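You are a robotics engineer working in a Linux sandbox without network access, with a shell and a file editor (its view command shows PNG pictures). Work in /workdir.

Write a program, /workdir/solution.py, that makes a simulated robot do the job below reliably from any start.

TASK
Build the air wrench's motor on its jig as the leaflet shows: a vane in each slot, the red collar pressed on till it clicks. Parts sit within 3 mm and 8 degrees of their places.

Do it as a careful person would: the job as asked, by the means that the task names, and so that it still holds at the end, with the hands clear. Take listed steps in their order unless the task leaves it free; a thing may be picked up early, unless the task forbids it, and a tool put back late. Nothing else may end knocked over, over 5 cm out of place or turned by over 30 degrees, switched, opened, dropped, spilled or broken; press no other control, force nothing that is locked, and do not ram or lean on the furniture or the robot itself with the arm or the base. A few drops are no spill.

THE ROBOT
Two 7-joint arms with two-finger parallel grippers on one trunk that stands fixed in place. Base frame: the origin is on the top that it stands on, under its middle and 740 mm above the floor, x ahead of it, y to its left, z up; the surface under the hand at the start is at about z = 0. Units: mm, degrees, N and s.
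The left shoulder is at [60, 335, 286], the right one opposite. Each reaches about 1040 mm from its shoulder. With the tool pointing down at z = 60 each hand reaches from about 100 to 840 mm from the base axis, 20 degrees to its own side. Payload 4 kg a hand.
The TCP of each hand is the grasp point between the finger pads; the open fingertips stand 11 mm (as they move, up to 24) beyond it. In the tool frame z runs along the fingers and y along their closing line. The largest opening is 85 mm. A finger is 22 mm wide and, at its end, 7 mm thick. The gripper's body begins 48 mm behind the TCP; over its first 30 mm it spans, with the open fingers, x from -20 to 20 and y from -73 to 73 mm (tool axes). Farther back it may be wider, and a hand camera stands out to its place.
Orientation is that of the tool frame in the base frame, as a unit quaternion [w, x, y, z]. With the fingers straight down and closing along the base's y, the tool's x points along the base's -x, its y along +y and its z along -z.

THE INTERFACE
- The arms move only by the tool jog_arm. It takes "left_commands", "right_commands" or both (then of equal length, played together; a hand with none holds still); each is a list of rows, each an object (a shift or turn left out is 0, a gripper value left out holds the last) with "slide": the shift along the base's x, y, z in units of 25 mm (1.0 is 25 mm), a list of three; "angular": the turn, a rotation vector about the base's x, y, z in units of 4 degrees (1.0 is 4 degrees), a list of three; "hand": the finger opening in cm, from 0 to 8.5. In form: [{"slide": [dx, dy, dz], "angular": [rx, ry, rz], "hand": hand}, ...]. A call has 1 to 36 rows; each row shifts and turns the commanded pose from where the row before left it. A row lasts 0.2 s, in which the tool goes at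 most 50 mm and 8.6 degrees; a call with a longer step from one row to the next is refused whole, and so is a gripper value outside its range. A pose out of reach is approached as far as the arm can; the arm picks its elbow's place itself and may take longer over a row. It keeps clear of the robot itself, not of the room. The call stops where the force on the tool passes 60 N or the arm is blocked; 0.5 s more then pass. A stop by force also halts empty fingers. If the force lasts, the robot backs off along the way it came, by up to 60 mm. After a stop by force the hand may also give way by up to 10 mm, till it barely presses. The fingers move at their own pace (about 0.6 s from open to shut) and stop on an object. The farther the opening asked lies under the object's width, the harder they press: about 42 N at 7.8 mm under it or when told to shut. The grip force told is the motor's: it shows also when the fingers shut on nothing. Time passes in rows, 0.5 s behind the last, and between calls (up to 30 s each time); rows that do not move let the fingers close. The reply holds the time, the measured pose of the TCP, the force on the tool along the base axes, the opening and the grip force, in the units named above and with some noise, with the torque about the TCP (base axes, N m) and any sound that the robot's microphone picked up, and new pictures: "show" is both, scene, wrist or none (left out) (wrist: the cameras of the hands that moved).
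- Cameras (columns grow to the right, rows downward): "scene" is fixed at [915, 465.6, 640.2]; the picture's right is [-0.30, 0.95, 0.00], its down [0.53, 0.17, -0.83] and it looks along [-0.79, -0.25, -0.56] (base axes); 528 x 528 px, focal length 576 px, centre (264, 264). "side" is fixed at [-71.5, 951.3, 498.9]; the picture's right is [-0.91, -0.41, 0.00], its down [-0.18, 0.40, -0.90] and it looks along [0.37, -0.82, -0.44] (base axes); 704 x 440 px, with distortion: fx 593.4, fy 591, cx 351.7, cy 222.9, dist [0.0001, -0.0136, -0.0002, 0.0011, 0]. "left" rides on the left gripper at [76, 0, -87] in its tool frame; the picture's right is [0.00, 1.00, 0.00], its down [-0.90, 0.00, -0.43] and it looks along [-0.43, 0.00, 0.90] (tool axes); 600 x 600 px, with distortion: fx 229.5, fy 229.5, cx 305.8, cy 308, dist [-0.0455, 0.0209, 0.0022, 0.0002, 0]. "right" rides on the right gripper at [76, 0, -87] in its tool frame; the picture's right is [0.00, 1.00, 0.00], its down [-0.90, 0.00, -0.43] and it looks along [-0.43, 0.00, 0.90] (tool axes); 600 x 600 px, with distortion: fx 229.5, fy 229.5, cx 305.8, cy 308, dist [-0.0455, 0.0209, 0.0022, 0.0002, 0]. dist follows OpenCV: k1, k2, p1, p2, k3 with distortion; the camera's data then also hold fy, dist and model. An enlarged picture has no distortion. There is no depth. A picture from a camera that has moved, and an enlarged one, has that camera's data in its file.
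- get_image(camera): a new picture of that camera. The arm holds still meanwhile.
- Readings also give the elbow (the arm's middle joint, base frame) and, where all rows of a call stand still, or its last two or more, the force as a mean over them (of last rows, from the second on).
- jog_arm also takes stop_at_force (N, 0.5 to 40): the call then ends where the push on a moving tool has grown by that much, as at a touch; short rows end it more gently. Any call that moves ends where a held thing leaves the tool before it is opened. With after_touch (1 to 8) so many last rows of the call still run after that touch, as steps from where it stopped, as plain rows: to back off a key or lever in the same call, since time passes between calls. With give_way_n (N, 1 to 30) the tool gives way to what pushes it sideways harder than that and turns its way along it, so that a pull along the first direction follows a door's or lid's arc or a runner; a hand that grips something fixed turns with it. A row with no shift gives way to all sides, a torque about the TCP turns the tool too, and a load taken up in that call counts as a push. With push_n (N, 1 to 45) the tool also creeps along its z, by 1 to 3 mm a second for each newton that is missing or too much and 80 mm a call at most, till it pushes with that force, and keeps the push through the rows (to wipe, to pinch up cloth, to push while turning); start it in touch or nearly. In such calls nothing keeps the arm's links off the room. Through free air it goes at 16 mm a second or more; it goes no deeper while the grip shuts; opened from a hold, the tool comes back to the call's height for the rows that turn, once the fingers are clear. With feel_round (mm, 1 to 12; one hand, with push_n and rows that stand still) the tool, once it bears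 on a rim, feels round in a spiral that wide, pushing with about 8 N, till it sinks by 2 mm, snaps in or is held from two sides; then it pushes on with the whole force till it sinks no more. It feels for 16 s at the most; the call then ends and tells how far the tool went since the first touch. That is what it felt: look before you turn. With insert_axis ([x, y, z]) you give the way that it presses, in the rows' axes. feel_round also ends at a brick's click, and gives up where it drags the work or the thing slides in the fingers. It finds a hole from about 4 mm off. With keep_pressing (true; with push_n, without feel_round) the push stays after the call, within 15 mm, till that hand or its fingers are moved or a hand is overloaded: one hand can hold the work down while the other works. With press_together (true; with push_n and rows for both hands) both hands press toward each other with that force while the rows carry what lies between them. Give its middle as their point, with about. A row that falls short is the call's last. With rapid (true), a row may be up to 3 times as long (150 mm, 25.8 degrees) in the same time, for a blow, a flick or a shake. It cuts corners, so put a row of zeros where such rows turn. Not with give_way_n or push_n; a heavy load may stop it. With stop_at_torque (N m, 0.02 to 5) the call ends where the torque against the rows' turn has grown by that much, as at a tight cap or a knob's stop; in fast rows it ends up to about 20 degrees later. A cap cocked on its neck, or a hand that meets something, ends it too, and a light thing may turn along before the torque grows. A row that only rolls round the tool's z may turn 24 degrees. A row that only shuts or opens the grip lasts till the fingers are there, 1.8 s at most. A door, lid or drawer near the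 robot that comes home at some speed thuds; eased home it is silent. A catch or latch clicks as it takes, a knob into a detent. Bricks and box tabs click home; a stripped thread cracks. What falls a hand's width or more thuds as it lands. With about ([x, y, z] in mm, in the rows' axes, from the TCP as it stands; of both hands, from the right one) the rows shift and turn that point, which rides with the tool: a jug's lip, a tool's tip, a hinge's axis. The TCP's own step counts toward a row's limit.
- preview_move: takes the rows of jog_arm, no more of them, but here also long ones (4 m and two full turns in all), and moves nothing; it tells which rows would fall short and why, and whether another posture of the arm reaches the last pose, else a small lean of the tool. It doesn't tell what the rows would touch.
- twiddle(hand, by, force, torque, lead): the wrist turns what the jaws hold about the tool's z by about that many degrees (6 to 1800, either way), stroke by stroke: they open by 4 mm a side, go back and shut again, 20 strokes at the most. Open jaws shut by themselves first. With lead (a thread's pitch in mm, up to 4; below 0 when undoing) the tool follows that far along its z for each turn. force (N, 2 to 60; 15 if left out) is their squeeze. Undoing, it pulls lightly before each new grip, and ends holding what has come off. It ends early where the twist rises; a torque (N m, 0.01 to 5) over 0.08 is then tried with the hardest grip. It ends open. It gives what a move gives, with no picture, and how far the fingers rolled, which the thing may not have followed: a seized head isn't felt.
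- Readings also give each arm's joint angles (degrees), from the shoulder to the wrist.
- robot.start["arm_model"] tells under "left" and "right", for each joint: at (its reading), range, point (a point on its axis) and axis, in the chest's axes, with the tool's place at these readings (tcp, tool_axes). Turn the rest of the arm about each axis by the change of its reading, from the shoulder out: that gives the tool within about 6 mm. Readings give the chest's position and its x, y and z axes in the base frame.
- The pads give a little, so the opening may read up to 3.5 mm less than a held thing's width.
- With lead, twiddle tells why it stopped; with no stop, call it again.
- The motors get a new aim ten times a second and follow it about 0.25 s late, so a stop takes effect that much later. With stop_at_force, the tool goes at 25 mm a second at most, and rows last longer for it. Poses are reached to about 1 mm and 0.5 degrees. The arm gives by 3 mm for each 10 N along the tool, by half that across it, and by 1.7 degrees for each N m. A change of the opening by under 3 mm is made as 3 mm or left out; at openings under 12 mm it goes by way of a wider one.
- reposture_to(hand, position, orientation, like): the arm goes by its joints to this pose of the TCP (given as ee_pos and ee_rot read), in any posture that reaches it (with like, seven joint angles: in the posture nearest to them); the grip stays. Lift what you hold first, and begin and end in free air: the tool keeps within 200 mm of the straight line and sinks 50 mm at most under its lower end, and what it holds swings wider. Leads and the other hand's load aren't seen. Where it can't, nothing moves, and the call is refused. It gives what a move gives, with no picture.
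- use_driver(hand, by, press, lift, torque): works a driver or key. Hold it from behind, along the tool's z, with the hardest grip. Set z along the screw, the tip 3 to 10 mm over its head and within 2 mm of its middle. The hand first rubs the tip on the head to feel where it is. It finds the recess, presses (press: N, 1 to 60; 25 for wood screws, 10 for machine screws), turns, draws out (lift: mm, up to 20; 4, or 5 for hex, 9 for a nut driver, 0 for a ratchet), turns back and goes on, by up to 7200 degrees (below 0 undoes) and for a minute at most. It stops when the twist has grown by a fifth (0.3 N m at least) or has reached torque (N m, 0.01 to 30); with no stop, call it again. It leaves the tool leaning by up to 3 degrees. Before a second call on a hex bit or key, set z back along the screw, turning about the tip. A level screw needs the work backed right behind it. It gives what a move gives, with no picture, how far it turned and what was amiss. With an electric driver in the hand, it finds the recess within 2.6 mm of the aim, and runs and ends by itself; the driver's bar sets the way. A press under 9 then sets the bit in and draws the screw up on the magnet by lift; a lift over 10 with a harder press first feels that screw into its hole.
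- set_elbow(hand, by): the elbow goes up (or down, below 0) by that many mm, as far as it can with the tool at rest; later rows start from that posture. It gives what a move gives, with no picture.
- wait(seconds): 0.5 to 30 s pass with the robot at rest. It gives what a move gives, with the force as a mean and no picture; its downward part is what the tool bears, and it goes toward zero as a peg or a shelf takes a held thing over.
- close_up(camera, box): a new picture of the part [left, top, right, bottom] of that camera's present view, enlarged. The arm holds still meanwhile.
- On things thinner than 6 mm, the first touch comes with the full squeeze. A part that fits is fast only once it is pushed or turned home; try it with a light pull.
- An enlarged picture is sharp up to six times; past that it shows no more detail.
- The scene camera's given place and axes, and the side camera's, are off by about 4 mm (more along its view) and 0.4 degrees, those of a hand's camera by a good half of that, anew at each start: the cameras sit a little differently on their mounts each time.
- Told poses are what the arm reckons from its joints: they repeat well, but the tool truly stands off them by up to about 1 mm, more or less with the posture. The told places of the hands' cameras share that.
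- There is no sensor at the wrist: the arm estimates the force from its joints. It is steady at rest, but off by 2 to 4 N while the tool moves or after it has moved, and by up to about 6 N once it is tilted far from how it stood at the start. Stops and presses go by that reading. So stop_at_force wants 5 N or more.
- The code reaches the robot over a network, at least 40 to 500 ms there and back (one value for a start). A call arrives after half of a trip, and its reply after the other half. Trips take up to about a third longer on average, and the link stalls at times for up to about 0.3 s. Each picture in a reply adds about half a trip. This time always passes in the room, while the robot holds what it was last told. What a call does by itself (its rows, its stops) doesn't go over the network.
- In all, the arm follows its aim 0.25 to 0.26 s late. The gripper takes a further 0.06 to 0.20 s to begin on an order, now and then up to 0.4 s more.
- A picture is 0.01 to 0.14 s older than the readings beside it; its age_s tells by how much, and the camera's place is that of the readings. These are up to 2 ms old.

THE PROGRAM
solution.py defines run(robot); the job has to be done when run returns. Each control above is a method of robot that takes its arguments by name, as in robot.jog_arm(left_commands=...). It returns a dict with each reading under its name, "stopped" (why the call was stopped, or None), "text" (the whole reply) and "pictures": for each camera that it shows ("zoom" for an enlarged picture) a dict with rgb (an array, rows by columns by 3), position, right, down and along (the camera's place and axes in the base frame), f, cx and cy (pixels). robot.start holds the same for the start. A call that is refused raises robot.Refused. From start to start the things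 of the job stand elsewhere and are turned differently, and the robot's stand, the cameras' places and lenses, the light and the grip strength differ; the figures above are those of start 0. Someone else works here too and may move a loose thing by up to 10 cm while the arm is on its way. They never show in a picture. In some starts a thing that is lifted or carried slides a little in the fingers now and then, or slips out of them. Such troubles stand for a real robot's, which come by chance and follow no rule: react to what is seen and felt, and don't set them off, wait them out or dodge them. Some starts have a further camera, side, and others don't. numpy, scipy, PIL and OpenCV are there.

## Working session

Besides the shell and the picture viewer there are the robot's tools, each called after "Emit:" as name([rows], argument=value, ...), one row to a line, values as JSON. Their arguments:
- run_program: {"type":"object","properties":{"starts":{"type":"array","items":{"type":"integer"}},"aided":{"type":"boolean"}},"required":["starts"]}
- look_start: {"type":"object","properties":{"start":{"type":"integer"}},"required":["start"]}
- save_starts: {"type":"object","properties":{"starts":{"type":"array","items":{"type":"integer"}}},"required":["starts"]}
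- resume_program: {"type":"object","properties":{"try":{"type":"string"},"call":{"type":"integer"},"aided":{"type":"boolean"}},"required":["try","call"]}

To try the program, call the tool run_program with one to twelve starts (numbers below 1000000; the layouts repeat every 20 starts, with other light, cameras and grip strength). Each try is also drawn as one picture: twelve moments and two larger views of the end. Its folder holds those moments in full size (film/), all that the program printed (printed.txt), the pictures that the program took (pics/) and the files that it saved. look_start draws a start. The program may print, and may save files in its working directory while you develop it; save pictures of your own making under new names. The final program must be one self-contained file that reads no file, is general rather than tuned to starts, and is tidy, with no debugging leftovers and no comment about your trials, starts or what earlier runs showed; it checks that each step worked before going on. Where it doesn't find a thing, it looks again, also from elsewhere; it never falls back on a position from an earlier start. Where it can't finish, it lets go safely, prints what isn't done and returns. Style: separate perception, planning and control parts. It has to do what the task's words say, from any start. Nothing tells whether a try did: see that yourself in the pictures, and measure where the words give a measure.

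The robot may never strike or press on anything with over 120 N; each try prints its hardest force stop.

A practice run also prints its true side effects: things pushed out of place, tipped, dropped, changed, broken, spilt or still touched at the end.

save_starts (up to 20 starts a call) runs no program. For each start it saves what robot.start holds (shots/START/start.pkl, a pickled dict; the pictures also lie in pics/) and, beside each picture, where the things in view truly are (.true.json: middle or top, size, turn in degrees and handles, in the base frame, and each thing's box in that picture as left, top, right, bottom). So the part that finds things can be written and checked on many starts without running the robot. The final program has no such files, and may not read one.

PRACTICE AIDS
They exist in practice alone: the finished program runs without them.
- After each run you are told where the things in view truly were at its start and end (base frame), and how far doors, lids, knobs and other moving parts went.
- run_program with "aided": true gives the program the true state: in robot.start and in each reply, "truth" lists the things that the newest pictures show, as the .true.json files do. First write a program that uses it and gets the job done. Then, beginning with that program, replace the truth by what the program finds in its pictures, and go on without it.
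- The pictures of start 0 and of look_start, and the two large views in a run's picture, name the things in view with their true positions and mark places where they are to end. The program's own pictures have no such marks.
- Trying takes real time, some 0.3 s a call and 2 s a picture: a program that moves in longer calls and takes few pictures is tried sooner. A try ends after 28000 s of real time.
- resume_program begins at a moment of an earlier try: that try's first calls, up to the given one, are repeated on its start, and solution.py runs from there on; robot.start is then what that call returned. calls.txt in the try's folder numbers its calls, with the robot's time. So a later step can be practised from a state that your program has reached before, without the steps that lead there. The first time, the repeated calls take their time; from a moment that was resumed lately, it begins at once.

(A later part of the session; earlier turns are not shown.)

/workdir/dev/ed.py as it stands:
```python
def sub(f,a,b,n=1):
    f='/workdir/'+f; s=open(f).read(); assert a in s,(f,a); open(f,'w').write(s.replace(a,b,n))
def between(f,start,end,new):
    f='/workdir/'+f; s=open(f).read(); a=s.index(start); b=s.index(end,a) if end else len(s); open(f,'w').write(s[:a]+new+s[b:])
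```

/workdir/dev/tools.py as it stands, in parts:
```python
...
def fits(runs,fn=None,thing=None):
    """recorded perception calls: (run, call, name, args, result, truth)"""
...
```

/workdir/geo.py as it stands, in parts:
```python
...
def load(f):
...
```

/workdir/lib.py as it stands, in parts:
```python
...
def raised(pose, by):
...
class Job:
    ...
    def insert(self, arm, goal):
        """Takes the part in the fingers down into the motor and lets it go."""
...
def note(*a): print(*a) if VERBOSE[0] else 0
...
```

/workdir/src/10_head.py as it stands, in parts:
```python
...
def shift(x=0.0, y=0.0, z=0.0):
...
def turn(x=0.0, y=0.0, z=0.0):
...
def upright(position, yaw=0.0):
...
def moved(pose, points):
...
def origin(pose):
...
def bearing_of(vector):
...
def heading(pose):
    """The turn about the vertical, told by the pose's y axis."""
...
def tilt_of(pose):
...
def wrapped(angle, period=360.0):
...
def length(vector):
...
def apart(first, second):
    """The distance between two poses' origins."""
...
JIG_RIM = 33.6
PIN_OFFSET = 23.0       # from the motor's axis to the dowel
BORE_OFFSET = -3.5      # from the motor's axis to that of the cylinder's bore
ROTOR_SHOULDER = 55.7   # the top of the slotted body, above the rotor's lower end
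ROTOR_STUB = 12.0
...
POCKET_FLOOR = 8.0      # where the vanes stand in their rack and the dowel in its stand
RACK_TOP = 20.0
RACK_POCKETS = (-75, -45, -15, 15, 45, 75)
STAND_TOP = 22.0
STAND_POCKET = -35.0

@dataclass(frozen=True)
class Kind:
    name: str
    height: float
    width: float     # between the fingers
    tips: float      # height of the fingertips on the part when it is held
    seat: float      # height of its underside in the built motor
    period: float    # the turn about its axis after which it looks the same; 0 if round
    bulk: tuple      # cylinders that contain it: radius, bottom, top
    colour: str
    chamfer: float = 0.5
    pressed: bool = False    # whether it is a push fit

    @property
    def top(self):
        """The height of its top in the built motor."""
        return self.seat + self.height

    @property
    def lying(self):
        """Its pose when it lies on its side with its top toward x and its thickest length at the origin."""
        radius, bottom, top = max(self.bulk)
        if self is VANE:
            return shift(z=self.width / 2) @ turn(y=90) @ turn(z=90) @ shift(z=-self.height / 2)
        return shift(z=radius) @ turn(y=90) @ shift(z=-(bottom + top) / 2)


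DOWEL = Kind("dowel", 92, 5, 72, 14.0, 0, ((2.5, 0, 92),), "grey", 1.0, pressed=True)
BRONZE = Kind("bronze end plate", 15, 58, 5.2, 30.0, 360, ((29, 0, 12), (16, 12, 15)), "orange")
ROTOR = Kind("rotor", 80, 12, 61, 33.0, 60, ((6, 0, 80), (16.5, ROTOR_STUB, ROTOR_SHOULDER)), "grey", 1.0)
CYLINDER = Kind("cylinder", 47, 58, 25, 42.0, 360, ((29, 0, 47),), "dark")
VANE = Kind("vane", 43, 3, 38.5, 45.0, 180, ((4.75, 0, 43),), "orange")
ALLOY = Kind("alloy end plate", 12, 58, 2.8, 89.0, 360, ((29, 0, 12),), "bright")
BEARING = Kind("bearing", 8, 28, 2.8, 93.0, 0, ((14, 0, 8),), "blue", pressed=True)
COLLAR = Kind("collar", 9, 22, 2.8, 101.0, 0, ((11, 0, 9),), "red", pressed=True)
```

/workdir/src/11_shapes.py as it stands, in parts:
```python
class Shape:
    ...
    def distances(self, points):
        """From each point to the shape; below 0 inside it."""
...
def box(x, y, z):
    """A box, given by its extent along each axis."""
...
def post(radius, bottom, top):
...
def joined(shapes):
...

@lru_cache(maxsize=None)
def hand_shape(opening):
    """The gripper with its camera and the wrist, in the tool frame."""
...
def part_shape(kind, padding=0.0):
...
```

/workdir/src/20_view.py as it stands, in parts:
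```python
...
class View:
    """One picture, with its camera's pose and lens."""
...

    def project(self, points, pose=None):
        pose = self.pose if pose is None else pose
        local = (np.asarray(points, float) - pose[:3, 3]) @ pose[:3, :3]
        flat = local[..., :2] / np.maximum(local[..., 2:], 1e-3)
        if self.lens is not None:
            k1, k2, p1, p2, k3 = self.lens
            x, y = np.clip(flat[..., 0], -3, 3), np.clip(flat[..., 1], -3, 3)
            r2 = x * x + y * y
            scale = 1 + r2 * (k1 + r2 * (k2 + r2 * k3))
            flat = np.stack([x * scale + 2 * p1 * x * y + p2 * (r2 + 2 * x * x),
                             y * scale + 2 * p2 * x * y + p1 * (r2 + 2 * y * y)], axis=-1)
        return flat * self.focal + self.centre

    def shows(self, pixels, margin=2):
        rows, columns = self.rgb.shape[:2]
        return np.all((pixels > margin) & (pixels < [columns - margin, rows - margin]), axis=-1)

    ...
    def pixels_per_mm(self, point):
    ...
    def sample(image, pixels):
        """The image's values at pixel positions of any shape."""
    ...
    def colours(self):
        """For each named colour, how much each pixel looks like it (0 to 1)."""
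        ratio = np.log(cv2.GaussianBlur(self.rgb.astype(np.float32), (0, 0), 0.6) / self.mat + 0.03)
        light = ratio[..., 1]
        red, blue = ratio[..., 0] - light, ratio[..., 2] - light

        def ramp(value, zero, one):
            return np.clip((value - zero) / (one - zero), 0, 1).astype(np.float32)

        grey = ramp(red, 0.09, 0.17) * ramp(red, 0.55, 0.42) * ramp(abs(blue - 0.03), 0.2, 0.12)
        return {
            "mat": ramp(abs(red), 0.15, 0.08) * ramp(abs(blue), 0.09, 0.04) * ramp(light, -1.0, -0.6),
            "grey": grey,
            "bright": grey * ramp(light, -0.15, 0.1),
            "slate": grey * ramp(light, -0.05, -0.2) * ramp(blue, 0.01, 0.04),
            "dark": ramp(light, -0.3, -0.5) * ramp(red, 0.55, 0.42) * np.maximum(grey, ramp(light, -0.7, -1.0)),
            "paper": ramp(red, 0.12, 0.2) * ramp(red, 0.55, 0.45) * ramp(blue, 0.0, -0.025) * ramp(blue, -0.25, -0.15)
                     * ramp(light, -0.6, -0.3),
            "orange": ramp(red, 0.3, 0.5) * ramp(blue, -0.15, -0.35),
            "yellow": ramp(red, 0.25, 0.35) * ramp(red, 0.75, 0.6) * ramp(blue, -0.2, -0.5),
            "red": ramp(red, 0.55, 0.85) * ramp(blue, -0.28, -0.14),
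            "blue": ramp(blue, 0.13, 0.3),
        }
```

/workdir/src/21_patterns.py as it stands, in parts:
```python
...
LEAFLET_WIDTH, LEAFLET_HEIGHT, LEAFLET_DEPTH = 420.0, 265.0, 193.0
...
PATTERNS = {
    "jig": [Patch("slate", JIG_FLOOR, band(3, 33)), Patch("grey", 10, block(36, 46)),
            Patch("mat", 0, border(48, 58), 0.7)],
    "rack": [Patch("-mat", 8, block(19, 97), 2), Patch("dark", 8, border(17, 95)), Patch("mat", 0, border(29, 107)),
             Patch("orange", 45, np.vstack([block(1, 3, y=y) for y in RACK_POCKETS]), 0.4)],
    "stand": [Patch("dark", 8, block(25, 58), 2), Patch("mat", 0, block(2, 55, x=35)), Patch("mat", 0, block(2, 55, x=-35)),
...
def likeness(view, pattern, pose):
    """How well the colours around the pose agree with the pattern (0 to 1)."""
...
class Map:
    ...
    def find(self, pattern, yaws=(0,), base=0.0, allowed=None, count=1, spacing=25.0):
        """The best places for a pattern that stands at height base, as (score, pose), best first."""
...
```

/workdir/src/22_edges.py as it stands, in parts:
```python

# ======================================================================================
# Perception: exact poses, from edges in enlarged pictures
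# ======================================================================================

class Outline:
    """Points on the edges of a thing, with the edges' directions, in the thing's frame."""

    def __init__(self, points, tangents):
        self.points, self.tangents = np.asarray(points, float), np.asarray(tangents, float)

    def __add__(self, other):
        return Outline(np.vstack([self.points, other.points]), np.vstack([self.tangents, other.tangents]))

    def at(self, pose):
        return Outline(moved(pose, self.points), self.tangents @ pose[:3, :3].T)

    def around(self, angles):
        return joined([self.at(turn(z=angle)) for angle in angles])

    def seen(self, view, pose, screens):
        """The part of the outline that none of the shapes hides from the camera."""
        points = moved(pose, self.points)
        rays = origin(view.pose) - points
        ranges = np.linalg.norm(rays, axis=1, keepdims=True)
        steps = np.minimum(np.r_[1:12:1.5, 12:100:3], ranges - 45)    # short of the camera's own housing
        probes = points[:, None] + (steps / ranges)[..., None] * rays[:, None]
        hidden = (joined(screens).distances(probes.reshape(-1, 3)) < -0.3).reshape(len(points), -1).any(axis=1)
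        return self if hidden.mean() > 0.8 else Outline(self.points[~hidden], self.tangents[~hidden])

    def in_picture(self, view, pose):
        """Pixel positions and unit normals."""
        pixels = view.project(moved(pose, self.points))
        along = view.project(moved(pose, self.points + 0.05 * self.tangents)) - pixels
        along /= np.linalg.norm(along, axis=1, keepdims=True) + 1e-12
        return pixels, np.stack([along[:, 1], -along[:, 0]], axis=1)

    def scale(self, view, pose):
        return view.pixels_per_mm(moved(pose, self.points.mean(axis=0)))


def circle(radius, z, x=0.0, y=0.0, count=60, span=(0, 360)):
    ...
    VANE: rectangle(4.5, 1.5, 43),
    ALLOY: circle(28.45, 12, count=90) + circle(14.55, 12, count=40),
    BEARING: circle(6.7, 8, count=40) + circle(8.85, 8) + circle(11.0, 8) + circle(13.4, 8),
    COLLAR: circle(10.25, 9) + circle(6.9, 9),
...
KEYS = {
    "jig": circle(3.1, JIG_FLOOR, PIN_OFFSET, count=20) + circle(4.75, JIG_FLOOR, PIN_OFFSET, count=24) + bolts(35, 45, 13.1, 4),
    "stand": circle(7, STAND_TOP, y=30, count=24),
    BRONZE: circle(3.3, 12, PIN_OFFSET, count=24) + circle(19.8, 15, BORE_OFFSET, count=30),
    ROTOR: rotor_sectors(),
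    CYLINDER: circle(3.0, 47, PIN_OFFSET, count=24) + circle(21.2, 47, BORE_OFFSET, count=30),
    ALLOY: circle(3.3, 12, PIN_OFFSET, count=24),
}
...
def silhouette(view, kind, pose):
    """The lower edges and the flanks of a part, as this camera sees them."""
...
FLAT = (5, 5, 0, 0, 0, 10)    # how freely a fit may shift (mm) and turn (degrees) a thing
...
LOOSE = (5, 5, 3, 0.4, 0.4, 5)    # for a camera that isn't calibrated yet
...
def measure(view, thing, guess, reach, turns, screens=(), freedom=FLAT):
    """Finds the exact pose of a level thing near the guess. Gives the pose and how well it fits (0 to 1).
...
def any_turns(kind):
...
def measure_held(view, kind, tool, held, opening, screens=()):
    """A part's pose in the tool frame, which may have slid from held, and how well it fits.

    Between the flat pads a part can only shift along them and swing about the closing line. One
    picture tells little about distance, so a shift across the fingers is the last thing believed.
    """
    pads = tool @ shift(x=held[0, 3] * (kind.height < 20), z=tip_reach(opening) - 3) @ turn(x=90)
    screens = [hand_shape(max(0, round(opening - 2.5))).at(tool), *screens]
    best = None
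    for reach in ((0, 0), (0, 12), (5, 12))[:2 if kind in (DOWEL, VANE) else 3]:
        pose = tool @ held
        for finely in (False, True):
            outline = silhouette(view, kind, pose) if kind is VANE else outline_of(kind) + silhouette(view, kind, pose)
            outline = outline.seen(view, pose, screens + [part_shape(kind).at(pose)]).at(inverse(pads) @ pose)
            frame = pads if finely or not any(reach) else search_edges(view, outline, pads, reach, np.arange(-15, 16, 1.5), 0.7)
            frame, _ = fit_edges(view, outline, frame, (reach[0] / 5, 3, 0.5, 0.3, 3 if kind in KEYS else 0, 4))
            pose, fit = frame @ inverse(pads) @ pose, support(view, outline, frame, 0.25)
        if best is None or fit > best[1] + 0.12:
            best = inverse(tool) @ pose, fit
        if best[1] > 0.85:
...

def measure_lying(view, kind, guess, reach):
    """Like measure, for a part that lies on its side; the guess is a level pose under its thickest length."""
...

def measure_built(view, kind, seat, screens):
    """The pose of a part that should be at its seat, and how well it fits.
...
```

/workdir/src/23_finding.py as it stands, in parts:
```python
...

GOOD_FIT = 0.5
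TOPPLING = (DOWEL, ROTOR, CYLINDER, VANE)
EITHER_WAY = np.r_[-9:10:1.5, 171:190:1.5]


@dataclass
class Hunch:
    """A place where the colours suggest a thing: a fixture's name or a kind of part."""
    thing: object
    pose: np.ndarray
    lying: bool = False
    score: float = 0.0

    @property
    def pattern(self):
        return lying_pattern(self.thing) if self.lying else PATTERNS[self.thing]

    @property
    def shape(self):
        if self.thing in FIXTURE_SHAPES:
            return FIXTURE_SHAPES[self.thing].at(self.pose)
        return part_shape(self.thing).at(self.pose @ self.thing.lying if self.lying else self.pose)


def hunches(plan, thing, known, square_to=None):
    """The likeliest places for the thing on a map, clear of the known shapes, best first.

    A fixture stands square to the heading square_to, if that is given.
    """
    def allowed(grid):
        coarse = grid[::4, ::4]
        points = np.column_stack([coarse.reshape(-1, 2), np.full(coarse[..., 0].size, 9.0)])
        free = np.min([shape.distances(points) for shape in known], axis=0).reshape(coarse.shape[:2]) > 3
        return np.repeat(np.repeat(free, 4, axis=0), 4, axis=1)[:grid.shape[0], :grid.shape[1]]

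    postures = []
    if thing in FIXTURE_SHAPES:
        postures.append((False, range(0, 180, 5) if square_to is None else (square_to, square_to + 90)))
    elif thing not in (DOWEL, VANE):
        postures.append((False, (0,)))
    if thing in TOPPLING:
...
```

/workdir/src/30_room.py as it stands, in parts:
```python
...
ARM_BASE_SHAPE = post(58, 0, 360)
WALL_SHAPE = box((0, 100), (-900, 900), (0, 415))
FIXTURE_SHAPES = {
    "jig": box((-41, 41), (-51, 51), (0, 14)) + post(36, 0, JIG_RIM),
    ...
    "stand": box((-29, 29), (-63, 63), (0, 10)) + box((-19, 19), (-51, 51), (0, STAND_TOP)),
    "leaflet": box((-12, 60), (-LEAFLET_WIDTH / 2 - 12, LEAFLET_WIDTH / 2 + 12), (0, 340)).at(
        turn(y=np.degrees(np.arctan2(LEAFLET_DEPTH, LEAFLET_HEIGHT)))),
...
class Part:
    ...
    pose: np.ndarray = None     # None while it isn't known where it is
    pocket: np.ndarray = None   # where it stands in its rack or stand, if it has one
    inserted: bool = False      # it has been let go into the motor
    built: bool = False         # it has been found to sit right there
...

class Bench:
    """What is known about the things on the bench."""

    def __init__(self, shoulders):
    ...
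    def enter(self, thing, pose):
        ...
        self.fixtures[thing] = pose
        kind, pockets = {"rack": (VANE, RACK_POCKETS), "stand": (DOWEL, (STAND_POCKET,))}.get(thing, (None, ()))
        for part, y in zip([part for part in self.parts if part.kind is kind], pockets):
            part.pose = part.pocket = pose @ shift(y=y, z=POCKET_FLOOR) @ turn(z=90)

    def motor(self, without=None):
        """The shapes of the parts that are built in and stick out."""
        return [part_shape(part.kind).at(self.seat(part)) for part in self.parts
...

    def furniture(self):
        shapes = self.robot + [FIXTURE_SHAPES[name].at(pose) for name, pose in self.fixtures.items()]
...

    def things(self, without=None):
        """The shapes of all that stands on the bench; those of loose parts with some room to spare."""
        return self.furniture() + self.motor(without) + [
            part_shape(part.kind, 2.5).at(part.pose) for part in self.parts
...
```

Emit:
resume_program(try="025_start4", call=57, aided=true)

```text
start 4: the program ran to its end; ended at 427 s after 296 calls; force stops 0; side effects: none; picture: runs/031_start4/film.png
truly, at the start (base frame, mm): long dowel middle [265.0, 260.0, 54.0], turned -90.0 degrees; bronze end plate middle [139.0, 215.0, 8.0], turned -170.0 degrees; slotted rotor middle [322.0, 175.0, 40.0], turned 31.0 degrees; motor cylinder middle [89.0, 123.0, 24.0], turned 168.0 degrees; fibre vane middle [150.0, -10.0, 30.0], turned -90.0 degrees; fibre vane middle [150.0, -40.0, 30.0], turned -90.0 degrees; fibre vane middle [150.0, -70.0, 30.0], turned -90.0 degrees; fibre vane middle [150.0, -100.0, 30.0], turned -90.0 degrees; fibre vane middle [150.0, -130.0, 30.0], turned -90.0 degrees; fibre vane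 middle [150.0, -160.0, 30.0], turned -90.0 degrees; alloy end plate middle [253.0, 19.0, 6.0], turned -109.0 degrees; rotor bearing middle [243.0, -69.0, 4.0], turned 72.0 degrees; snap collar middle [261.0, -175.0, 5.0], turned -57.0 degrees; leaflet middle [500.0, 112.0, 133.0], turned -89.0 degrees; tool oil tin middle [557.0, -450.0, 55.0], turned -76.0 degrees
truly, at the end (base frame, mm): long dowel middle [351.0, 245.0, 2.0], turned -96.0 degrees; bronze end plate middle [139.0, 215.0, 8.0], turned -170.0 degrees; slotted rotor middle [320.0, 175.0, 40.0], turned 31.0 degrees; motor cylinder middle [69.0, 214.0, 24.0], turned 169.0 degrees; fibre vane middle [149.0, -10.0, 30.0], turned -90.0 degrees; fibre vane middle [150.0, -40.0, 30.0], turned -90.0 degrees; fibre vane middle [150.0, -70.0, 30.0], turned -90.0 degrees; fibre vane middle [150.0, -100.0, 30.0], turned -90.0 degrees; fibre vane middle [150.0, -130.0, 30.0], turned -90.0 degrees; fibre vane middle [150.0, -160.0, 30.0], turned -90.0 degrees; alloy end plate middle [223.0, 18.0, 6.0], turned -110.0 degrees; rotor bearing middle [243.0, -69.0, 4.0], turned 72.0 degrees; snap collar middle [261.0, -175.0, 5.0], turned -57.0 degrees; leaflet middle [500.0, 112.0, 133.0], turned -89.0 degrees
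```

```bash
cd /workdir && grep '^== \|left the tool\|SETB' runs/031*/log.txt | sed 's/ q \[[^]]*\]//' | cut -c1-180
```

```text
== lift alloy end plate [(16.4, 0), (16.1, 0), (15.6, 0)]
== lift alloy end plate [(15.3, 0), (15.7, 0), (16.2, 0)]
== lift alloy end plate [(15.9, 0), (17.2, 0), (15.9, 0)]
== lift alloy end plate [(16.6, 0), (15.9, 0), (16.4, 0)]
== lift alloy end plate [(16.4, 0), (16.2, 0), (16.4, 0)]
  #144 t176.9 r n17   [271.6, 22.0, 68.0] F [-0.4, -0.2, -0.9] g 21.9 w 0.0 stopped in row 6 (right hand): the held thing left the tool; the commanded pose is now the measured one 
== lift alloy end plate SETBACK it slipped out of the fingers
== lift alloy end plate SETBACK it isn't where it was
== lift alloy end plate [(15.7, 0), (15.5, 0), (16.1, 0)]
== lift cylinder SETBACK it isn't where it was
== lift cylinder SETBACK the right arm has no way there
== lift cylinder SETBACK the right arm has no way there
== lift cylinder SETBACK the right arm has no way there
== lift cylinder SETBACK the right arm has no way there
== lift cylinder SETBACK the right arm has no way there
== lift rotor [(45.3, 1), (45.6, 1), (45.4, 1)]
== lift rotor [(45.0, 0), (44.5, 0), (44.5, 0)]
== lift rotor [(45.1, 0), (44.8, 0), (45.1, 0)]
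== lift rotor [(45.6, 0), (45.7, 0), (44.8, 0)]
== lift rotor [(45.2, 0), (45.9, 0), (45.7, 0)]
== lift rotor [(44.4, 0), (44.3, 0), (45.0, 0)]
== lift dowel [(51.3, 0), (52.1, 0), (51.7, 0)]
== lift dowel [(50.8, 0), (50.6, 1), (50.4, 1)]
  #340 t410.9 r n19   [323.8, 255.1, 214.3] F [-0.1, 0.4, -0.9] g 27.3 w 0.0 stopped in row 17 (right hand): the held thing left the tool; the commanded pose is now the measured on
== lift dowel SETBACK it slipped out of the fingers
== lift dowel SETBACK it isn't where it was
== lift dowel SETBACK the right arm didn't get through: out of reach
== lift dowel SETBACK the right arm didn't get through: out of reach
```

```bash
cd /workdir
python3 - <<'E'
import pickle,glob,numpy as np
for f in sorted(glob.glob('runs/02[5]*/fits.pkl')+glob.glob('runs/031*/fits.pkl')):
    seen={}
    with open(f,'rb') as s:
        while True:
            try: name,n,args,res,tr=pickle.load(s)
            except EOFError: break
            t=args[1][1] if args[1][0]=='hunch' else args[1]; t=t if isinstance(t,str) else t[1]
            for x in tr or []:
                if 'vane' in x['name']: continue
                c=np.array(x['centre']); p=seen.get(x['name'])
                if p is not None and np.linalg.norm((c-p[0])[:2])>15 and abs(c[2]-p[0][2])<1.5 and c[2]<45: print(f[5:15],x['name'],p[0],'last seen @',p[1],p[2],'->',c,'@',n,t)
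                seen[x['name']]=(c,n,t)
E
sed -n 1,38p src/11_shapes.py
```

```text
025_start0 motor cylinder [403. 177.  24.] last seen @ 185 rotor -> [353. 143.  24.] @ 190 cylinder
025_start1 alloy end plate [ 290. -256.    6.] last seen @ 347 vane -> [ 352. -217.    6.] @ 358 alloy end plate
025_start4 snap collar [ 261. -175.    5.] last seen @ 451 bearing -> [ 273. -234.    5.] @ 456 collar
025_start4 snap collar [ 273. -234.    5.] last seen @ 456 collar -> [ 280. -265.    5.] @ 460 collar
031_start4 alloy end plate [249.  22.   6.] last seen @ 141 alloy end plate -> [223.  17.   6.] @ 148 alloy end plate
031_start4 motor cylinder [ 89. 123.  24.] last seen @ 159 alloy end plate -> [ 69. 214.  24.] @ 173 cylinder


class Shape:
    """Boxes and cylinders, with points on their edges, for telling how near two things come."""

    def __init__(self, frames, halves, rounds, outlines):
        self.frames, self.halves, self.rounds, self.outlines = frames, halves, rounds, outlines
        self.points = np.vstack(outlines)

    def __add__(self, other):
        return Shape(np.vstack([self.frames, other.frames]), np.vstack([self.halves, other.halves]),
                     np.hstack([self.rounds, other.rounds]), self.outlines + other.outlines)

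    def at(self, pose):
        return Shape(pose @ self.frames, self.halves, self.rounds, [moved(pose, each) for each in self.outlines])

    def distances(self, points):
        """From each point to the shape; below 0 inside it."""
        local = abs((points[None] - self.frames[:, None, :3, 3]) @ self.frames[:, :3, :3])
        local[self.rounds, :, :2] = np.linalg.norm(local[self.rounds, :, :2], axis=-1, keepdims=True) * [1, 0]
        excess = local - self.halves[:, None]
        return (np.linalg.norm(np.maximum(excess, 0), axis=-1) + np.minimum(excess.max(axis=-1), 0)).min(axis=0)

    @cached_property
    def ball(self):
        middle = self.points.mean(axis=0)
        return middle, np.linalg.norm(self.points - middle, axis=1).max()

    def gaps(self, things, far=20.0):
        """The distance to each of the things, told exactly up to far."""
        gaps = self.distances(np.array([thing.ball[0] for thing in things])) - [thing.ball[1] for thing in things]
        for k in np.flatnonzero(gaps < far):
            gaps[k] = min(self.distances(things[k].points).min(), things[k].distances(self.points).min())
        return np.minimum(gaps, far)


def box(x, y, z):
    """A box, given by its extent along each axis."""
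```

```bash
cd /workdir && cp -r src /tmp/src_025 && mkdir -p dev/old && cp -r src dev/old/src_before_strays && python3 - <<'E'
import sys; sys.path.insert(0,'dev')
from ed import *
# ---- geometry
between('src/10_head.py','@dataclass(frozen=True)\nclass Kind',None,'''@dataclass(frozen=True)
class Kind:
    name: str
    height: float
    width: float     # between the fingers
    tips: float      # height of the fingertips on the part when it is held
    seat: float      # height of its underside in the built motor
    period: float    # the turn about its axis after which it looks the same; 0 if round
    bulk: tuple      # cylinders that contain it: radius, bottom, top
    bore: float
    colour: str
    chamfer: float = 0.5
    pressed: bool = False      # whether it is a push fit
    reversible: bool = True    # whether it is the same either way up

    @property
    def top(self):
        """The height of its top in the built motor."""
        return self.seat + self.height

    @property
    def flat(self):
        return self.height < 20

    def middle(self, pose):
        return moved(pose, [0, 0, self.height / 2])

    def turned_over(self, pose):
        return pose @ shift(z=self.height) @ turn(x=180)


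DOWEL = Kind("dowel", 92, 5, 72, 14.0, 0, ((2.5, 0, 92),), 0, "steel", 1.0, pressed=True)
BRONZE = Kind("bronze end plate", 15, 58, 5.2, 30.0, 360, ((29, 0, 12), (16, 0, 15)), 6, "orange", reversible=False)
ROTOR = Kind("rotor", 80, 12, 61, 33.0, 60, ((6, 0, 80), (16.5, ROTOR_STUB, ROTOR_SHOULDER)), 0, "steel", 1.0, reversible=False)
CYLINDER = Kind("cylinder", 47, 58, 25, 42.0, 360, ((29, 0, 47),), 21, "dull")
VANE = Kind("vane", 43, 3, 38.5, 45.0, 180, ((4.75, 0, 43),), 0, "orange")
ALLOY = Kind("alloy end plate", 12, 58, 2.8, 89.0, 360, ((29, 0, 12),), 6, "steel", reversible=False)
BEARING = Kind("bearing", 8, 28, 2.8, 93.0, 0, ((14, 0, 8),), 6, "steel", pressed=True)
COLLAR = Kind("collar", 9, 22, 2.8, 101.0, 0, ((11, 0, 9),), 6, "red", pressed=True)
''')
sub('src/10_head.py','RACK_POCKETS = (-75, -45, -15, 15, 45, 75)','RACK_POCKETS = (-75, -45, -15, 15, 45, 75)')
sub('src/11_shapes.py','''    @cached_property
    def ball(self):''','''    def ranges(self, eye, rays):
        """How far each ray from the eye runs till it meets the shape; infinite if it doesn't."""
        starts = (eye - self.frames[:, None, :3, 3]) @ self.frames[:, :3, :3]
        ways = rays @ self.frames[:, :3, :3] + 1e-9
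        middle, half = -starts / ways, self.halves[:, None] / abs(ways)
        a, b = (ways * ways)[..., :2].sum(-1), (starts * ways)[..., :2].sum(-1)
        square = b * b - a * ((starts * starts)[..., :2].sum(-1) - self.halves[:, :1] ** 2)
        middle[self.rounds, :, :2] = (-b / a)[self.rounds, :, None]
        half[self.rounds, :, :2] = (np.sign(square) * np.sqrt(abs(square)) / a)[self.rounds, :, None]
        near, far = (middle - half).max(-1), (middle + half).min(-1)
        return np.where((0 < near) & (near < far), near, np.inf).min(axis=0)

    @cached_property
    def bottom(self):
        return self.points[:, 2].min()

    @cached_property
    def ball(self):''')
# ---- view
between('src/20_view.py','    def project(self','    def shows','''    def _distorted(self, flat):
        if self.lens is None:
            return flat
        k1, k2, p1, p2, k3 = self.lens
        x, y = np.clip(flat[..., 0], -3, 3), np.clip(flat[..., 1], -3, 3)
        r2 = x * x + y * y
        scale = 1 + r2 * (k1 + r2 * (k2 + r2 * k3))
        return np.stack([x * scale + 2 * p1 * x * y + p2 * (r2 + 2 * x * x),
                         y * scale + 2 * p2 * x * y + p1 * (r2 + 2 * y * y)], axis=-1)

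    def project(self, points, pose=None):
        pose = self.pose if pose is None else pose
        local = (np.asarray(points, float) - pose[:3, 3]) @ pose[:3, :3]
        return self._distorted(local[..., :2] / np.maximum(local[..., 2:], 1e-3)) * self.focal + self.centre

    def rays(self, pixels):
        """The unit vectors from the camera through these pixels."""
        flat = seen = (pixels - self.centre) / self.focal
        for _ in range(5):
            flat = flat + seen - self._distorted(flat)
        rays = np.column_stack([flat, np.ones(len(flat))]) @ self.pose[:3, :3].T
        return rays / np.linalg.norm(rays, axis=1, keepdims=True)

''')
between('src/20_view.py','        return {\n            "mat"',None,'''        bright, bluish = grey * ramp(light, -0.15, 0.1), ramp(blue, 0.13, 0.3)
        dark = ramp(light, -0.3, -0.5) * ramp(red, 0.55, 0.42) * np.maximum(grey, ramp(light, -0.7, -1.0))
        return {
            "mat": ramp(abs(red), 0.15, 0.08) * ramp(abs(blue), 0.09, 0.04) * ramp(light, -1.0, -0.6),
            "grey": grey, "bright": bright, "dark": dark, "blue": bluish,
            "steel": np.maximum(grey, bluish),
            "dull": np.maximum(grey - bright, dark),
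            "slate": grey * ramp(light, -0.05, -0.2) * ramp(blue, 0.01, 0.04),
            "paper": ramp(red, 0.12, 0.2) * ramp(red, 0.55, 0.45) * ramp(blue, 0.0, -0.025) * ramp(blue, -0.25, -0.15)
                     * ramp(light, -0.6, -0.3),
            "orange": ramp(red, 0.3, 0.5) * ramp(blue, -0.15, -0.35),
            "red": ramp(red, 0.55, 0.85) * ramp(blue, -0.28, -0.14),
            "any": np.ones_like(grey),
        }
''')
between('src/21_patterns.py','@lru_cache(maxsize=None)\ndef lying_pattern','LEAFLET_WIDTH','')
between('src/22_edges.py','def measure_lying','def measure_built','')
sub('src/22_edges.py','''    ALLOY: circle(28.45, 12, count=90) + circle(14.55, 12, count=40),
''','''    ALLOY: circle(28.45, 12, count=90),
''')
sub('src/22_edges.py','ALLOY: circle(3.3, 12, PIN_OFFSET, count=24),','ALLOY: circle(3.3, 12, PIN_OFFSET, count=24) + circle(14.55, 12, count=44),')
sub('src/22_edges.py','circle(19.8, 15, BORE_OFFSET, count=30)','circle(19.8, 15, BORE_OFFSET, count=44)')
sub('src/22_edges.py','held[0, 3] * (kind.height < 20)','held[0, 3] * kind.flat')
# ---- finding
between('src/23_finding.py','GOOD_FIT',None,'''GOOD_FIT = 0.5
EITHER_WAY = np.r_[-9:10:1.5, 171:190:1.5]


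@dataclass
class Hunch:
    """A place where the colours suggest a thing that stands upright: a fixture's name or a kind of part."""
    thing: object
    pose: np.ndarray
    score: float = 0.0

    @property
    def shape(self):
        return (FIXTURE_SHAPES.get(self.thing) or part_shape(self.thing)).at(self.pose)


def hunches(plan, thing, known, square_to=None):
    """The likeliest places for the thing on a map, clear of the known shapes, best first.

    A fixture stands square to the heading square_to, if that is given.
    """
    def allowed(grid):
        coarse = grid[::4, ::4]
        points = np.column_stack([coarse.reshape(-1, 2), np.full(coarse[..., 0].size, 4.0)])
        free = np.min([shape.distances(points) for shape in known], axis=0).reshape(coarse.shape[:2]) > 3
        return np.repeat(np.repeat(free, 4, axis=0), 4, axis=1)[:grid.shape[0], :grid.shape[1]]

    yaws = (0,) if thing not in FIXTURE_SHAPES else range(0, 180, 5) if square_to is None else (square_to, square_to + 90)
    return [Hunch(thing, pose, score) for score, pose in plan.find(PATTERNS[thing], yaws, allowed=allowed, count=2, spacing=40)]


def recognise(view, hunch, screens=()):
    """The thing's exact pose if the enlarged picture bears the hunch out, else None."""
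    thing = hunch.thing
    turns = EITHER_WAY if thing in FIXTURE_SHAPES else any_turns(thing)
    pose, fit = measure(view, thing, hunch.pose, 10, turns, screens, LOOSE if thing == "jig" else FLAT)
    pose = upright([*origin(pose)[:2], 0], heading(pose))
    colours = likeness(view, PATTERNS[thing], pose)
    note("recognise", getattr(thing, "name", thing), round(hunch.score, 3), origin(hunch.pose), origin(pose), round(heading(pose)), "fit", round(fit, 2), "colours", round(colours, 3))
    return pose if fit > GOOD_FIT and colours > 0.05 else None
''')
open('src/24_fallen.py','w').write('''

# ======================================================================================
# Perception: parts that have fallen, and may lie or lean anyhow
# ======================================================================================

class Evidence:
    """What a picture says for and against a part being there, given the scenery that is known.

    The scenery is a list of shapes, each with the colour that it shows.
    """

    def __init__(self, view, kind, scenery, cells=150):
        self.view, self.kind, self.stride = view, kind, len(view.rgb) / cells
        eye, ticks = origin(view.pose), (np.arange(cells) + 0.5) * self.stride
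        rays = view.rays(np.stack(np.meshgrid(ticks, ticks), axis=-1).reshape(-1, 2))
        ranges = np.array([shape.ranges(eye, rays) for shape, _ in scenery] + [eye[2] / np.maximum(-rays[:, 2], 0.05)])
        behind = np.array([colour for _, colour in scenery] + ["mat"])[ranges.argmin(axis=0)].reshape(cells, cells)
        self.ranges = ranges.min(axis=0).reshape(cells, cells).astype(np.float32)
        self.hits = eye + self.ranges[..., None] * rays.reshape(cells, cells, 3)

        def shown(colour):
            return cv2.resize(view.colours[colour], (cells, cells), interpolation=cv2.INTER_AREA)

        self.expected = np.max([cv2.dilate(np.float32(behind == colour), np.ones((5, 5))) * shown(colour)
                                for colour in np.unique(behind)], axis=0)
        like = shown(kind.colour)
        self.votes = np.maximum(like - self.expected, 0) - (1 - like)    # from -1 (against) to 1 (for)

    def suspects(self):
        """The places of blobs that nothing known accounts for and that could be the part, likeliest first."""
        count, labels = cv2.connectedComponents(cv2.morphologyEx(np.uint8(self.votes > 0.2), cv2.MORPH_CLOSE, np.ones((3, 3))))
        depths = (self.hits - origin(self.view.pose)) @ self.view.pose[:3, 2]
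        areas = (self.stride / self.view.focal[0]) ** 2 * depths ** 3 / self.ranges
        found = []
        for blob in (labels == label for label in range(1, count)):
            size = areas[blob].sum() / outside_of(self.kind)[2]
            if 0.12 < size < 4:
                inner, outer = (cv2.dilate(np.uint8(blob), np.ones((span, span))) for span in (5, 9))
                if self.expected[outer > inner].mean() > 0.7:
                    found.append((abs(np.log(size)), np.median(self.hits[blob], axis=0)))
        return [place for _, place in sorted(found, key=lambda each: each[0])]

    def votes_at(self, points, blur):
        """The votes for these points, smoothed over blur mm, and whether the camera sees the points."""
        sigma = blur * self.view.pixels_per_mm(points.reshape(-1, 3)[0]) / self.stride
        pixels = self.view.project(points)
        layers = View.sample(np.dstack([cv2.GaussianBlur(self.votes, (0, 0), sigma), self.ranges]), pixels / self.stride)
        seen = np.linalg.norm(points - origin(self.view.pose), axis=-1) < layers[..., 1] + 3
        return layers[..., 0], seen & self.view.shows(pixels)

    def weigh(self, spots, normals, blur):
        """For each way that the part might lie: the votes within its silhouette, and how much of that is seen."""
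        toward = origin(self.view.pose) - spots.mean(axis=1)
        facing = np.maximum(np.einsum("npk,nk->np", normals, toward / np.linalg.norm(toward, axis=1, keepdims=True)), 0)
        votes, seen = self.votes_at(spots, blur)
        return (facing * seen * votes).mean(axis=1), (facing * seen).mean(axis=1)

    def overflow(self, pose):
        """The share of a band around the part's silhouette that looks like the part, too."""
        size, silhouettes = np.ones(2) * 3 * self.view.pixels_per_mm(origin(pose)) / self.stride, np.zeros(self.votes.shape, np.uint8)
        for outline in part_shape(self.kind).at(pose).outlines:
            cv2.fillConvexPoly(silhouettes, cv2.convexHull(np.int32(self.view.project(outline) / self.stride)), 1)
        inner, outer = (cv2.dilate(silhouettes, np.ones(np.int32(span * size) | 1)) for span in (1.3, 3.3))
        return float(np.mean(self.votes[outer > inner] > 0.2)) if inner.any() else 0.0


@lru_cache(maxsize=None)
def outside_of(kind, count=300):
    """Spots all over a part's outside (from its middle), the normals there, and the mean area of its silhouette."""
    shape = part_shape(kind)
    low, high = shape.points.min(axis=0), shape.points.max(axis=0)
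    spots = np.random.default_rng(0).uniform(low, high, (40000, 3))
    skin = (abs(shape.distances(spots) + 0.25) < 0.25) & (np.hypot(spots[:, 0], spots[:, 1]) >= kind.bore)
    spots = spots[skin][:count]
    normals = np.stack([shape.distances(spots + 0.01 * axis) - shape.distances(spots) for axis in np.eye(3)], axis=1) / 0.01
    return spots - [0, 0, kind.height / 2], normals, skin.mean() * np.prod(high - low) / 0.5 / 4


def find_fallen(evidence, kind, around):
    """The part's pose near this place that agrees best with all the evidence, and how well (0 to 1).

    The poses are bred: the best of each round are shaken, ever more gently, to give the next.
    """
    rng, (spots, normals, area) = np.random.default_rng(0), outside_of(kind)
    size = np.linalg.norm(spots, axis=1).max()
    cloud = around + rng.uniform(-1, 1, (60000, 3)) * [size + 20, size + 20, size + 45]
    cloud = cloud[cloud[:, 2] > 0]
    votes = sum(np.prod(each.votes_at(cloud, np.sqrt(area) / 4), axis=0) for each in evidence)
    middles = cloud[rng.choice(np.argsort(-votes)[:60], 5000)]
    turns = Rotation.from_quat(rng.normal(size=(len(middles), 4)))
    for shake in np.geomspace(5.0, 0.25, 16):
        matrices = turns.as_matrix().transpose(0, 2, 1)
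        offsets = spots @ matrices
        middles[:, 2] = np.maximum(middles[:, 2], 0.2 - offsets[..., 2].min(axis=1))
        weighed = [each.weigh(offsets + middles[:, None], normals @ matrices, max(0.5, shake / 2)) for each in evidence]
        votes, seen = np.sum(weighed, axis=0)
        best = np.argsort(-votes)[:40]
        pose, fit = shift(*middles[best[0]]), votes[best[0]] / (seen[best[0]] + 0.03)
        pose[:3, :3] = turns[best[0]].as_matrix()
        parents = rng.choice(best, 900)
        vigour = shake * rng.uniform(0.2, 1.0, (900, 1)) ** 2
        middles = middles[parents] + vigour * rng.normal(size=(900, 3))
        spin = vigour * rng.normal(size=(900, 3)) / [size, size, max(kind.bulk)[0]] * 2
        turns = turns[parents] * Rotation.from_rotvec(spin)
        if not kind.reversible:
            turns = turns * Rotation.from_rotvec(np.outer(rng.random(900) < 0.1, [np.pi, 0, 0]))
    pose = pose @ shift(z=-kind.height / 2)
    return pose, fit - max(each.overflow(pose) for each in evidence)


def squared(kind, pose):
    """The pose turned about the part's axis till its y, or a vane's x if that is nearer, is level."""
    roll = -bearing_of([pose[2, 0], -pose[2, 1]])
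    return pose @ turn(z=wrapped(roll, 90 if kind is VANE else 180))


def settled(kind, pose, views, screens):
    """Makes the most of a pose that silhouettes gave: which way up the part is, and whether it rests on the bench."""
    middle = kind.middle(pose)
    if tilt_of(pose) > 90 and kind is not ROTOR:
        pose = kind.turned_over(pose)
    lean = tilt_of(pose)
    if lean < 6:
        pose = upright(middle, heading(pose)) @ shift(z=-kind.height / 2)
    else:
        pose = squared(kind, pose)
        if abs(lean - 90) < 5:
            level = np.cross(pose[:3, 2], [0, 0, 1])
            pose = shift(*middle) @ turn(*((lean - 90) * level / length(level))) @ shift(*-middle) @ pose
    if part_shape(kind).at(pose).bottom < 2.5:
        pose = raised(pose, -part_shape(kind).at(pose).bottom)
    if kind in KEYS and (lean < 6 or kind.flat):
        found, fit = max((measure(view, kind, pose, 4, any_turns(kind), screens) for view in views), key=lambda each: each[1])
        return found if fit > GOOD_FIT or not kind.flat else kind.turned_over(pose)
    return pose
''')
# ---- room
between('src/30_room.py','FIXTURE_SHAPES = {','    "leaflet"','''

def bolt_heads(x, y, top, radius):
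    return joined([post(radius, 0, top).at(shift(i * x, j * y)) for i in (-1, 1) for j in (-1, 1)])


BOLT_SHAPES = {"jig": bolt_heads(35, 45, 13.2, 4.8), "rack": bolt_heads(16.5, 95, 7.6, 3.2), "stand": bolt_heads(22.5, 57, 7.6, 3.4)}
FIXTURE_SHAPES = {
    "jig": box((-40, 40), (-50, 50), (0, 10)) + post(36.2, 0, JIG_RIM) + BOLT_SHAPES["jig"],
    "rack": box((-22, 22), (-100, 100), (0, 5)) + box((-12, 12), (-90, 90), (0, RACK_TOP)) + BOLT_SHAPES["rack"],
    "stand": box((-28, 28), (-62, 62), (0, 5)) + box((-18, 18), (-50, 50), (0, STAND_TOP)) + BOLT_SHAPES["stand"],
''')
sub('src/30_room.py','''    pocket: np.ndarray = None   # where it stands in its rack or stand, if it has one
''','')
between('src/30_room.py','    @property\n    def lying','\n\nclass Bench','''    @property
    def fallen(self):
        return tilt_of(self.pose) > 3
''')
between('src/30_room.py','''        kind, pockets = {"rack"''','    def motor','''        kind, pockets = {"rack": (VANE, RACK_POCKETS), "stand": (DOWEL, (STAND_POCKET,))}.get(thing, (None, ()))
        poses = sorted((pose @ shift(y=y, z=POCKET_FLOOR) @ turn(z=90) for y in pockets), key=lambda each: apart(each, self.jig))
        for part, pocket in zip([part for part in self.parts if part.kind is kind], poses):
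            part.pose = pocket

''')
open('src/30_room.py','a').write('''
    def scenery(self):
        """All the known shapes, each with the colour that it shows; small things come with a seam around them."""
        seen = [(shape.at(self.fixtures[name] @ shift(z=0.5)), "steel") for name, shape in BOLT_SHAPES.items() if name in self.fixtures]
        seen += [(FIXTURE_SHAPES[name].at(self.fixtures[name]), "dull") for name in BOLT_SHAPES if name in self.fixtures]
        seen += [(post(5.5, 0, JIG_RIM + 0.5).at(self.jig @ shift(x=PIN_OFFSET)), "any")]
        seen += [(part_shape(part.kind, 1.5 * (part.kind is VANE)).at(part.pose), part.kind.colour)
                 for part in self.parts if part.pose is not None]
        return seen + [(shape, "any") for shape in self.surroundings()]
''')
between('src/30_room.py','    def furniture','    def things','''    def surroundings(self):
        """The shapes of the robot's trunk, the leaflet and the wall behind it."""
        if "leaflet" not in self.fixtures:
            return self.robot
        leaflet = self.fixtures["leaflet"]
        wall = upright(origin(leaflet @ shift(x=LEAFLET_DEPTH)), heading(self.jig))
        return self.robot + [LEAFLET_SHAPE.at(leaflet), WALL_SHAPE.at(wall)]

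''')
sub('src/30_room.py','''        return self.furniture() + self.motor(without) + [''','''        fixtures = [shape.at(self.fixtures[name]) for name, shape in FIXTURE_SHAPES.items() if name in self.fixtures]
        return self.surroundings() + fixtures + self.motor(without) + [''')
between('src/30_room.py','    "leaflet": box','\n\n\n@dataclass','}')
sub('src/30_room.py','WALL_SHAPE = box','''LEAFLET_SHAPE = box((-12, 60), (-LEAFLET_WIDTH / 2 - 12, LEAFLET_WIDTH / 2 + 12), (0, 340)).at(
    turn(y=np.degrees(np.arctan2(LEAFLET_DEPTH, LEAFLET_HEIGHT))))
WALL_SHAPE = box''')
s=open('src/30_room.py').read().replace('name, shape in BOLT_SHAPES.items()','name, shape in BOLT_SHAPES.items()').replace('[(FIXTURE_SHAPES[name].at(self.fixtures[name]), "dull") for name in BOLT_SHAPES if','[(shape.at(self.fixtures[name]), "dull") for name, shape in FIXTURE_SHAPES.items() if')
open('src/30_room.py','w').write(s)
E
sed -n 1,32p src/30_room.py; grep -n '"yellow"\|\.lying\|pocket\|furniture' src/*.py | cut -c1-140
```

```text
# ======================================================================================
# Planning: the room that things take
# ======================================================================================

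POLE_SHAPE = post(52, 0, 70) + box((-114, 74), (-32, 32), (0, 110)) + post(34, 0, 900)
ARM_BASE_SHAPE = post(58, 0, 360)
LEAFLET_SHAPE = box((-12, 60), (-LEAFLET_WIDTH / 2 - 12, LEAFLET_WIDTH / 2 + 12), (0, 340)).at(
    turn(y=np.degrees(np.arctan2(LEAFLET_DEPTH, LEAFLET_HEIGHT))))
WALL_SHAPE = box((0, 100), (-900, 900), (0, 415))


def bolt_heads(x, y, top, radius):
    return joined([post(radius, 0, top).at(shift(i * x, j * y)) for i in (-1, 1) for j in (-1, 1)])


BOLT_SHAPES = {"jig": bolt_heads(35, 45, 13.2, 4.8), "rack": bolt_heads(16.5, 95, 7.6, 3.2), "stand": bolt_heads(22.5, 57, 7.6, 3.4)}
FIXTURE_SHAPES = {
    "jig": box((-40, 40), (-50, 50), (0, 10)) + post(36.2, 0, JIG_RIM) + BOLT_SHAPES["jig"],
    "rack": box((-22, 22), (-100, 100), (0, 5)) + box((-12, 12), (-90, 90), (0, RACK_TOP)) + BOLT_SHAPES["rack"],
    "stand": box((-28, 28), (-62, 62), (0, 5)) + box((-18, 18), (-50, 50), (0, STAND_TOP)) + BOLT_SHAPES["stand"],
}


@dataclass(eq=False)
class Part:
    kind: Kind
    angle: float = 0.0          # its turn in the built motor
    pose: np.ndarray = None     # None while it isn't known where it is
    inserted: bool = False      # it has been let go into the motor
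    built: bool = False         # it has been found to sit right there
src/30_room.py:66:        kind, pockets = {"rack": (VANE, RACK_POCKETS), "stand": (DOWEL, (STAND_POCKET,))}.get(thing, (None, ()))
src/30_room.py:67:        poses = sorted((pose @ shift(y=y, z=POCKET_FLOOR) @ turn(z=90) for y in pockets), key=lambda each: apart(each, sel
src/30_room.py:68:        for part, pocket in zip([part for part in self.parts if part.kind is kind], poses):
src/30_room.py:69:            part.pose = pocket
src/31_plans.py:83:    if part.lying:
src/31_plans.py:102:        depth = min(12.0, (kind.lying[2, 3] - 1.5 - FINGER_HALF_WIDTH * sin) / cos)
src/31_plans.py:103:        tool = pointing_down([0, 0, kind.lying[2, 3]], 0, -lean)
src/31_plans.py:104:        yield inverse(kind.lying) @ tool @ shift(z=depth - tip_reach(grip_width(kind, True))), abs(lean - 45) / 5
src/31_plans.py:114:    lowest = hand_shape(grip_width(part.kind, part.lying) + APPROACH_GAP).at(tool).points[:, 2].min()
src/31_plans.py:153:    if part.pocket is not None:
src/31_plans.py:154:        return [(part.pocket @ turn(z=spin), 0.0) for spin in np.arange(0, 360, part.kind.period or 30)]
src/31_plans.py:177:    width = round(held[1]) if held else grip_width(part.kind, part.lying)
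src/41_scout.py:38:                         if part.pose is None and (part.kind not in (DOWEL, VANE) or part.pocket is not None)]
src/41_scout.py:119:        note("hunches", [(getattr(h.thing, "name", h.thing)[:5] + "_" * h.lying, round(h.score, 2), *origin(h.pose)[:2].
src/41_scout.py:122:            if hunch.lying and any(thing in FIXTURE_SHAPES for thing in missing):
src/41_scout.py:132:        if part.lying:
src/41_scout.py:135:            pose, fit = measure_lying(view, kind, part.pose @ inverse(kind.lying), 5)
src/41_scout.py:136:            colours = likeness(view, lying_pattern(kind), pose @ inverse(kind.lying))
src/41_scout.py:145:        if part.pose is part.pocket:
src/41_scout.py:146:            part.pocket = pose
src/42_job.py:49:            arm.load, part.pose, self.scout.last_seen = None, part.pocket, origin(where)
src/42_job.py:67:            part.inserted, part.pose, self.scout.last_seen = False, part.pocket, origin(self.bench.jig)
src/42_job.py:79:        arm, width = self.crew.use(plan.side), grip_width(part.kind, part.lying)
src/42_job.py:108:        for goals in ([] if part.lying else [seat_goals]) + [lambda *given: resting_goals(*given, crew.reaches)]:
src/42_job.py:122:        """Stands the part on the bench or in its pocket, to be taken anew."""
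```

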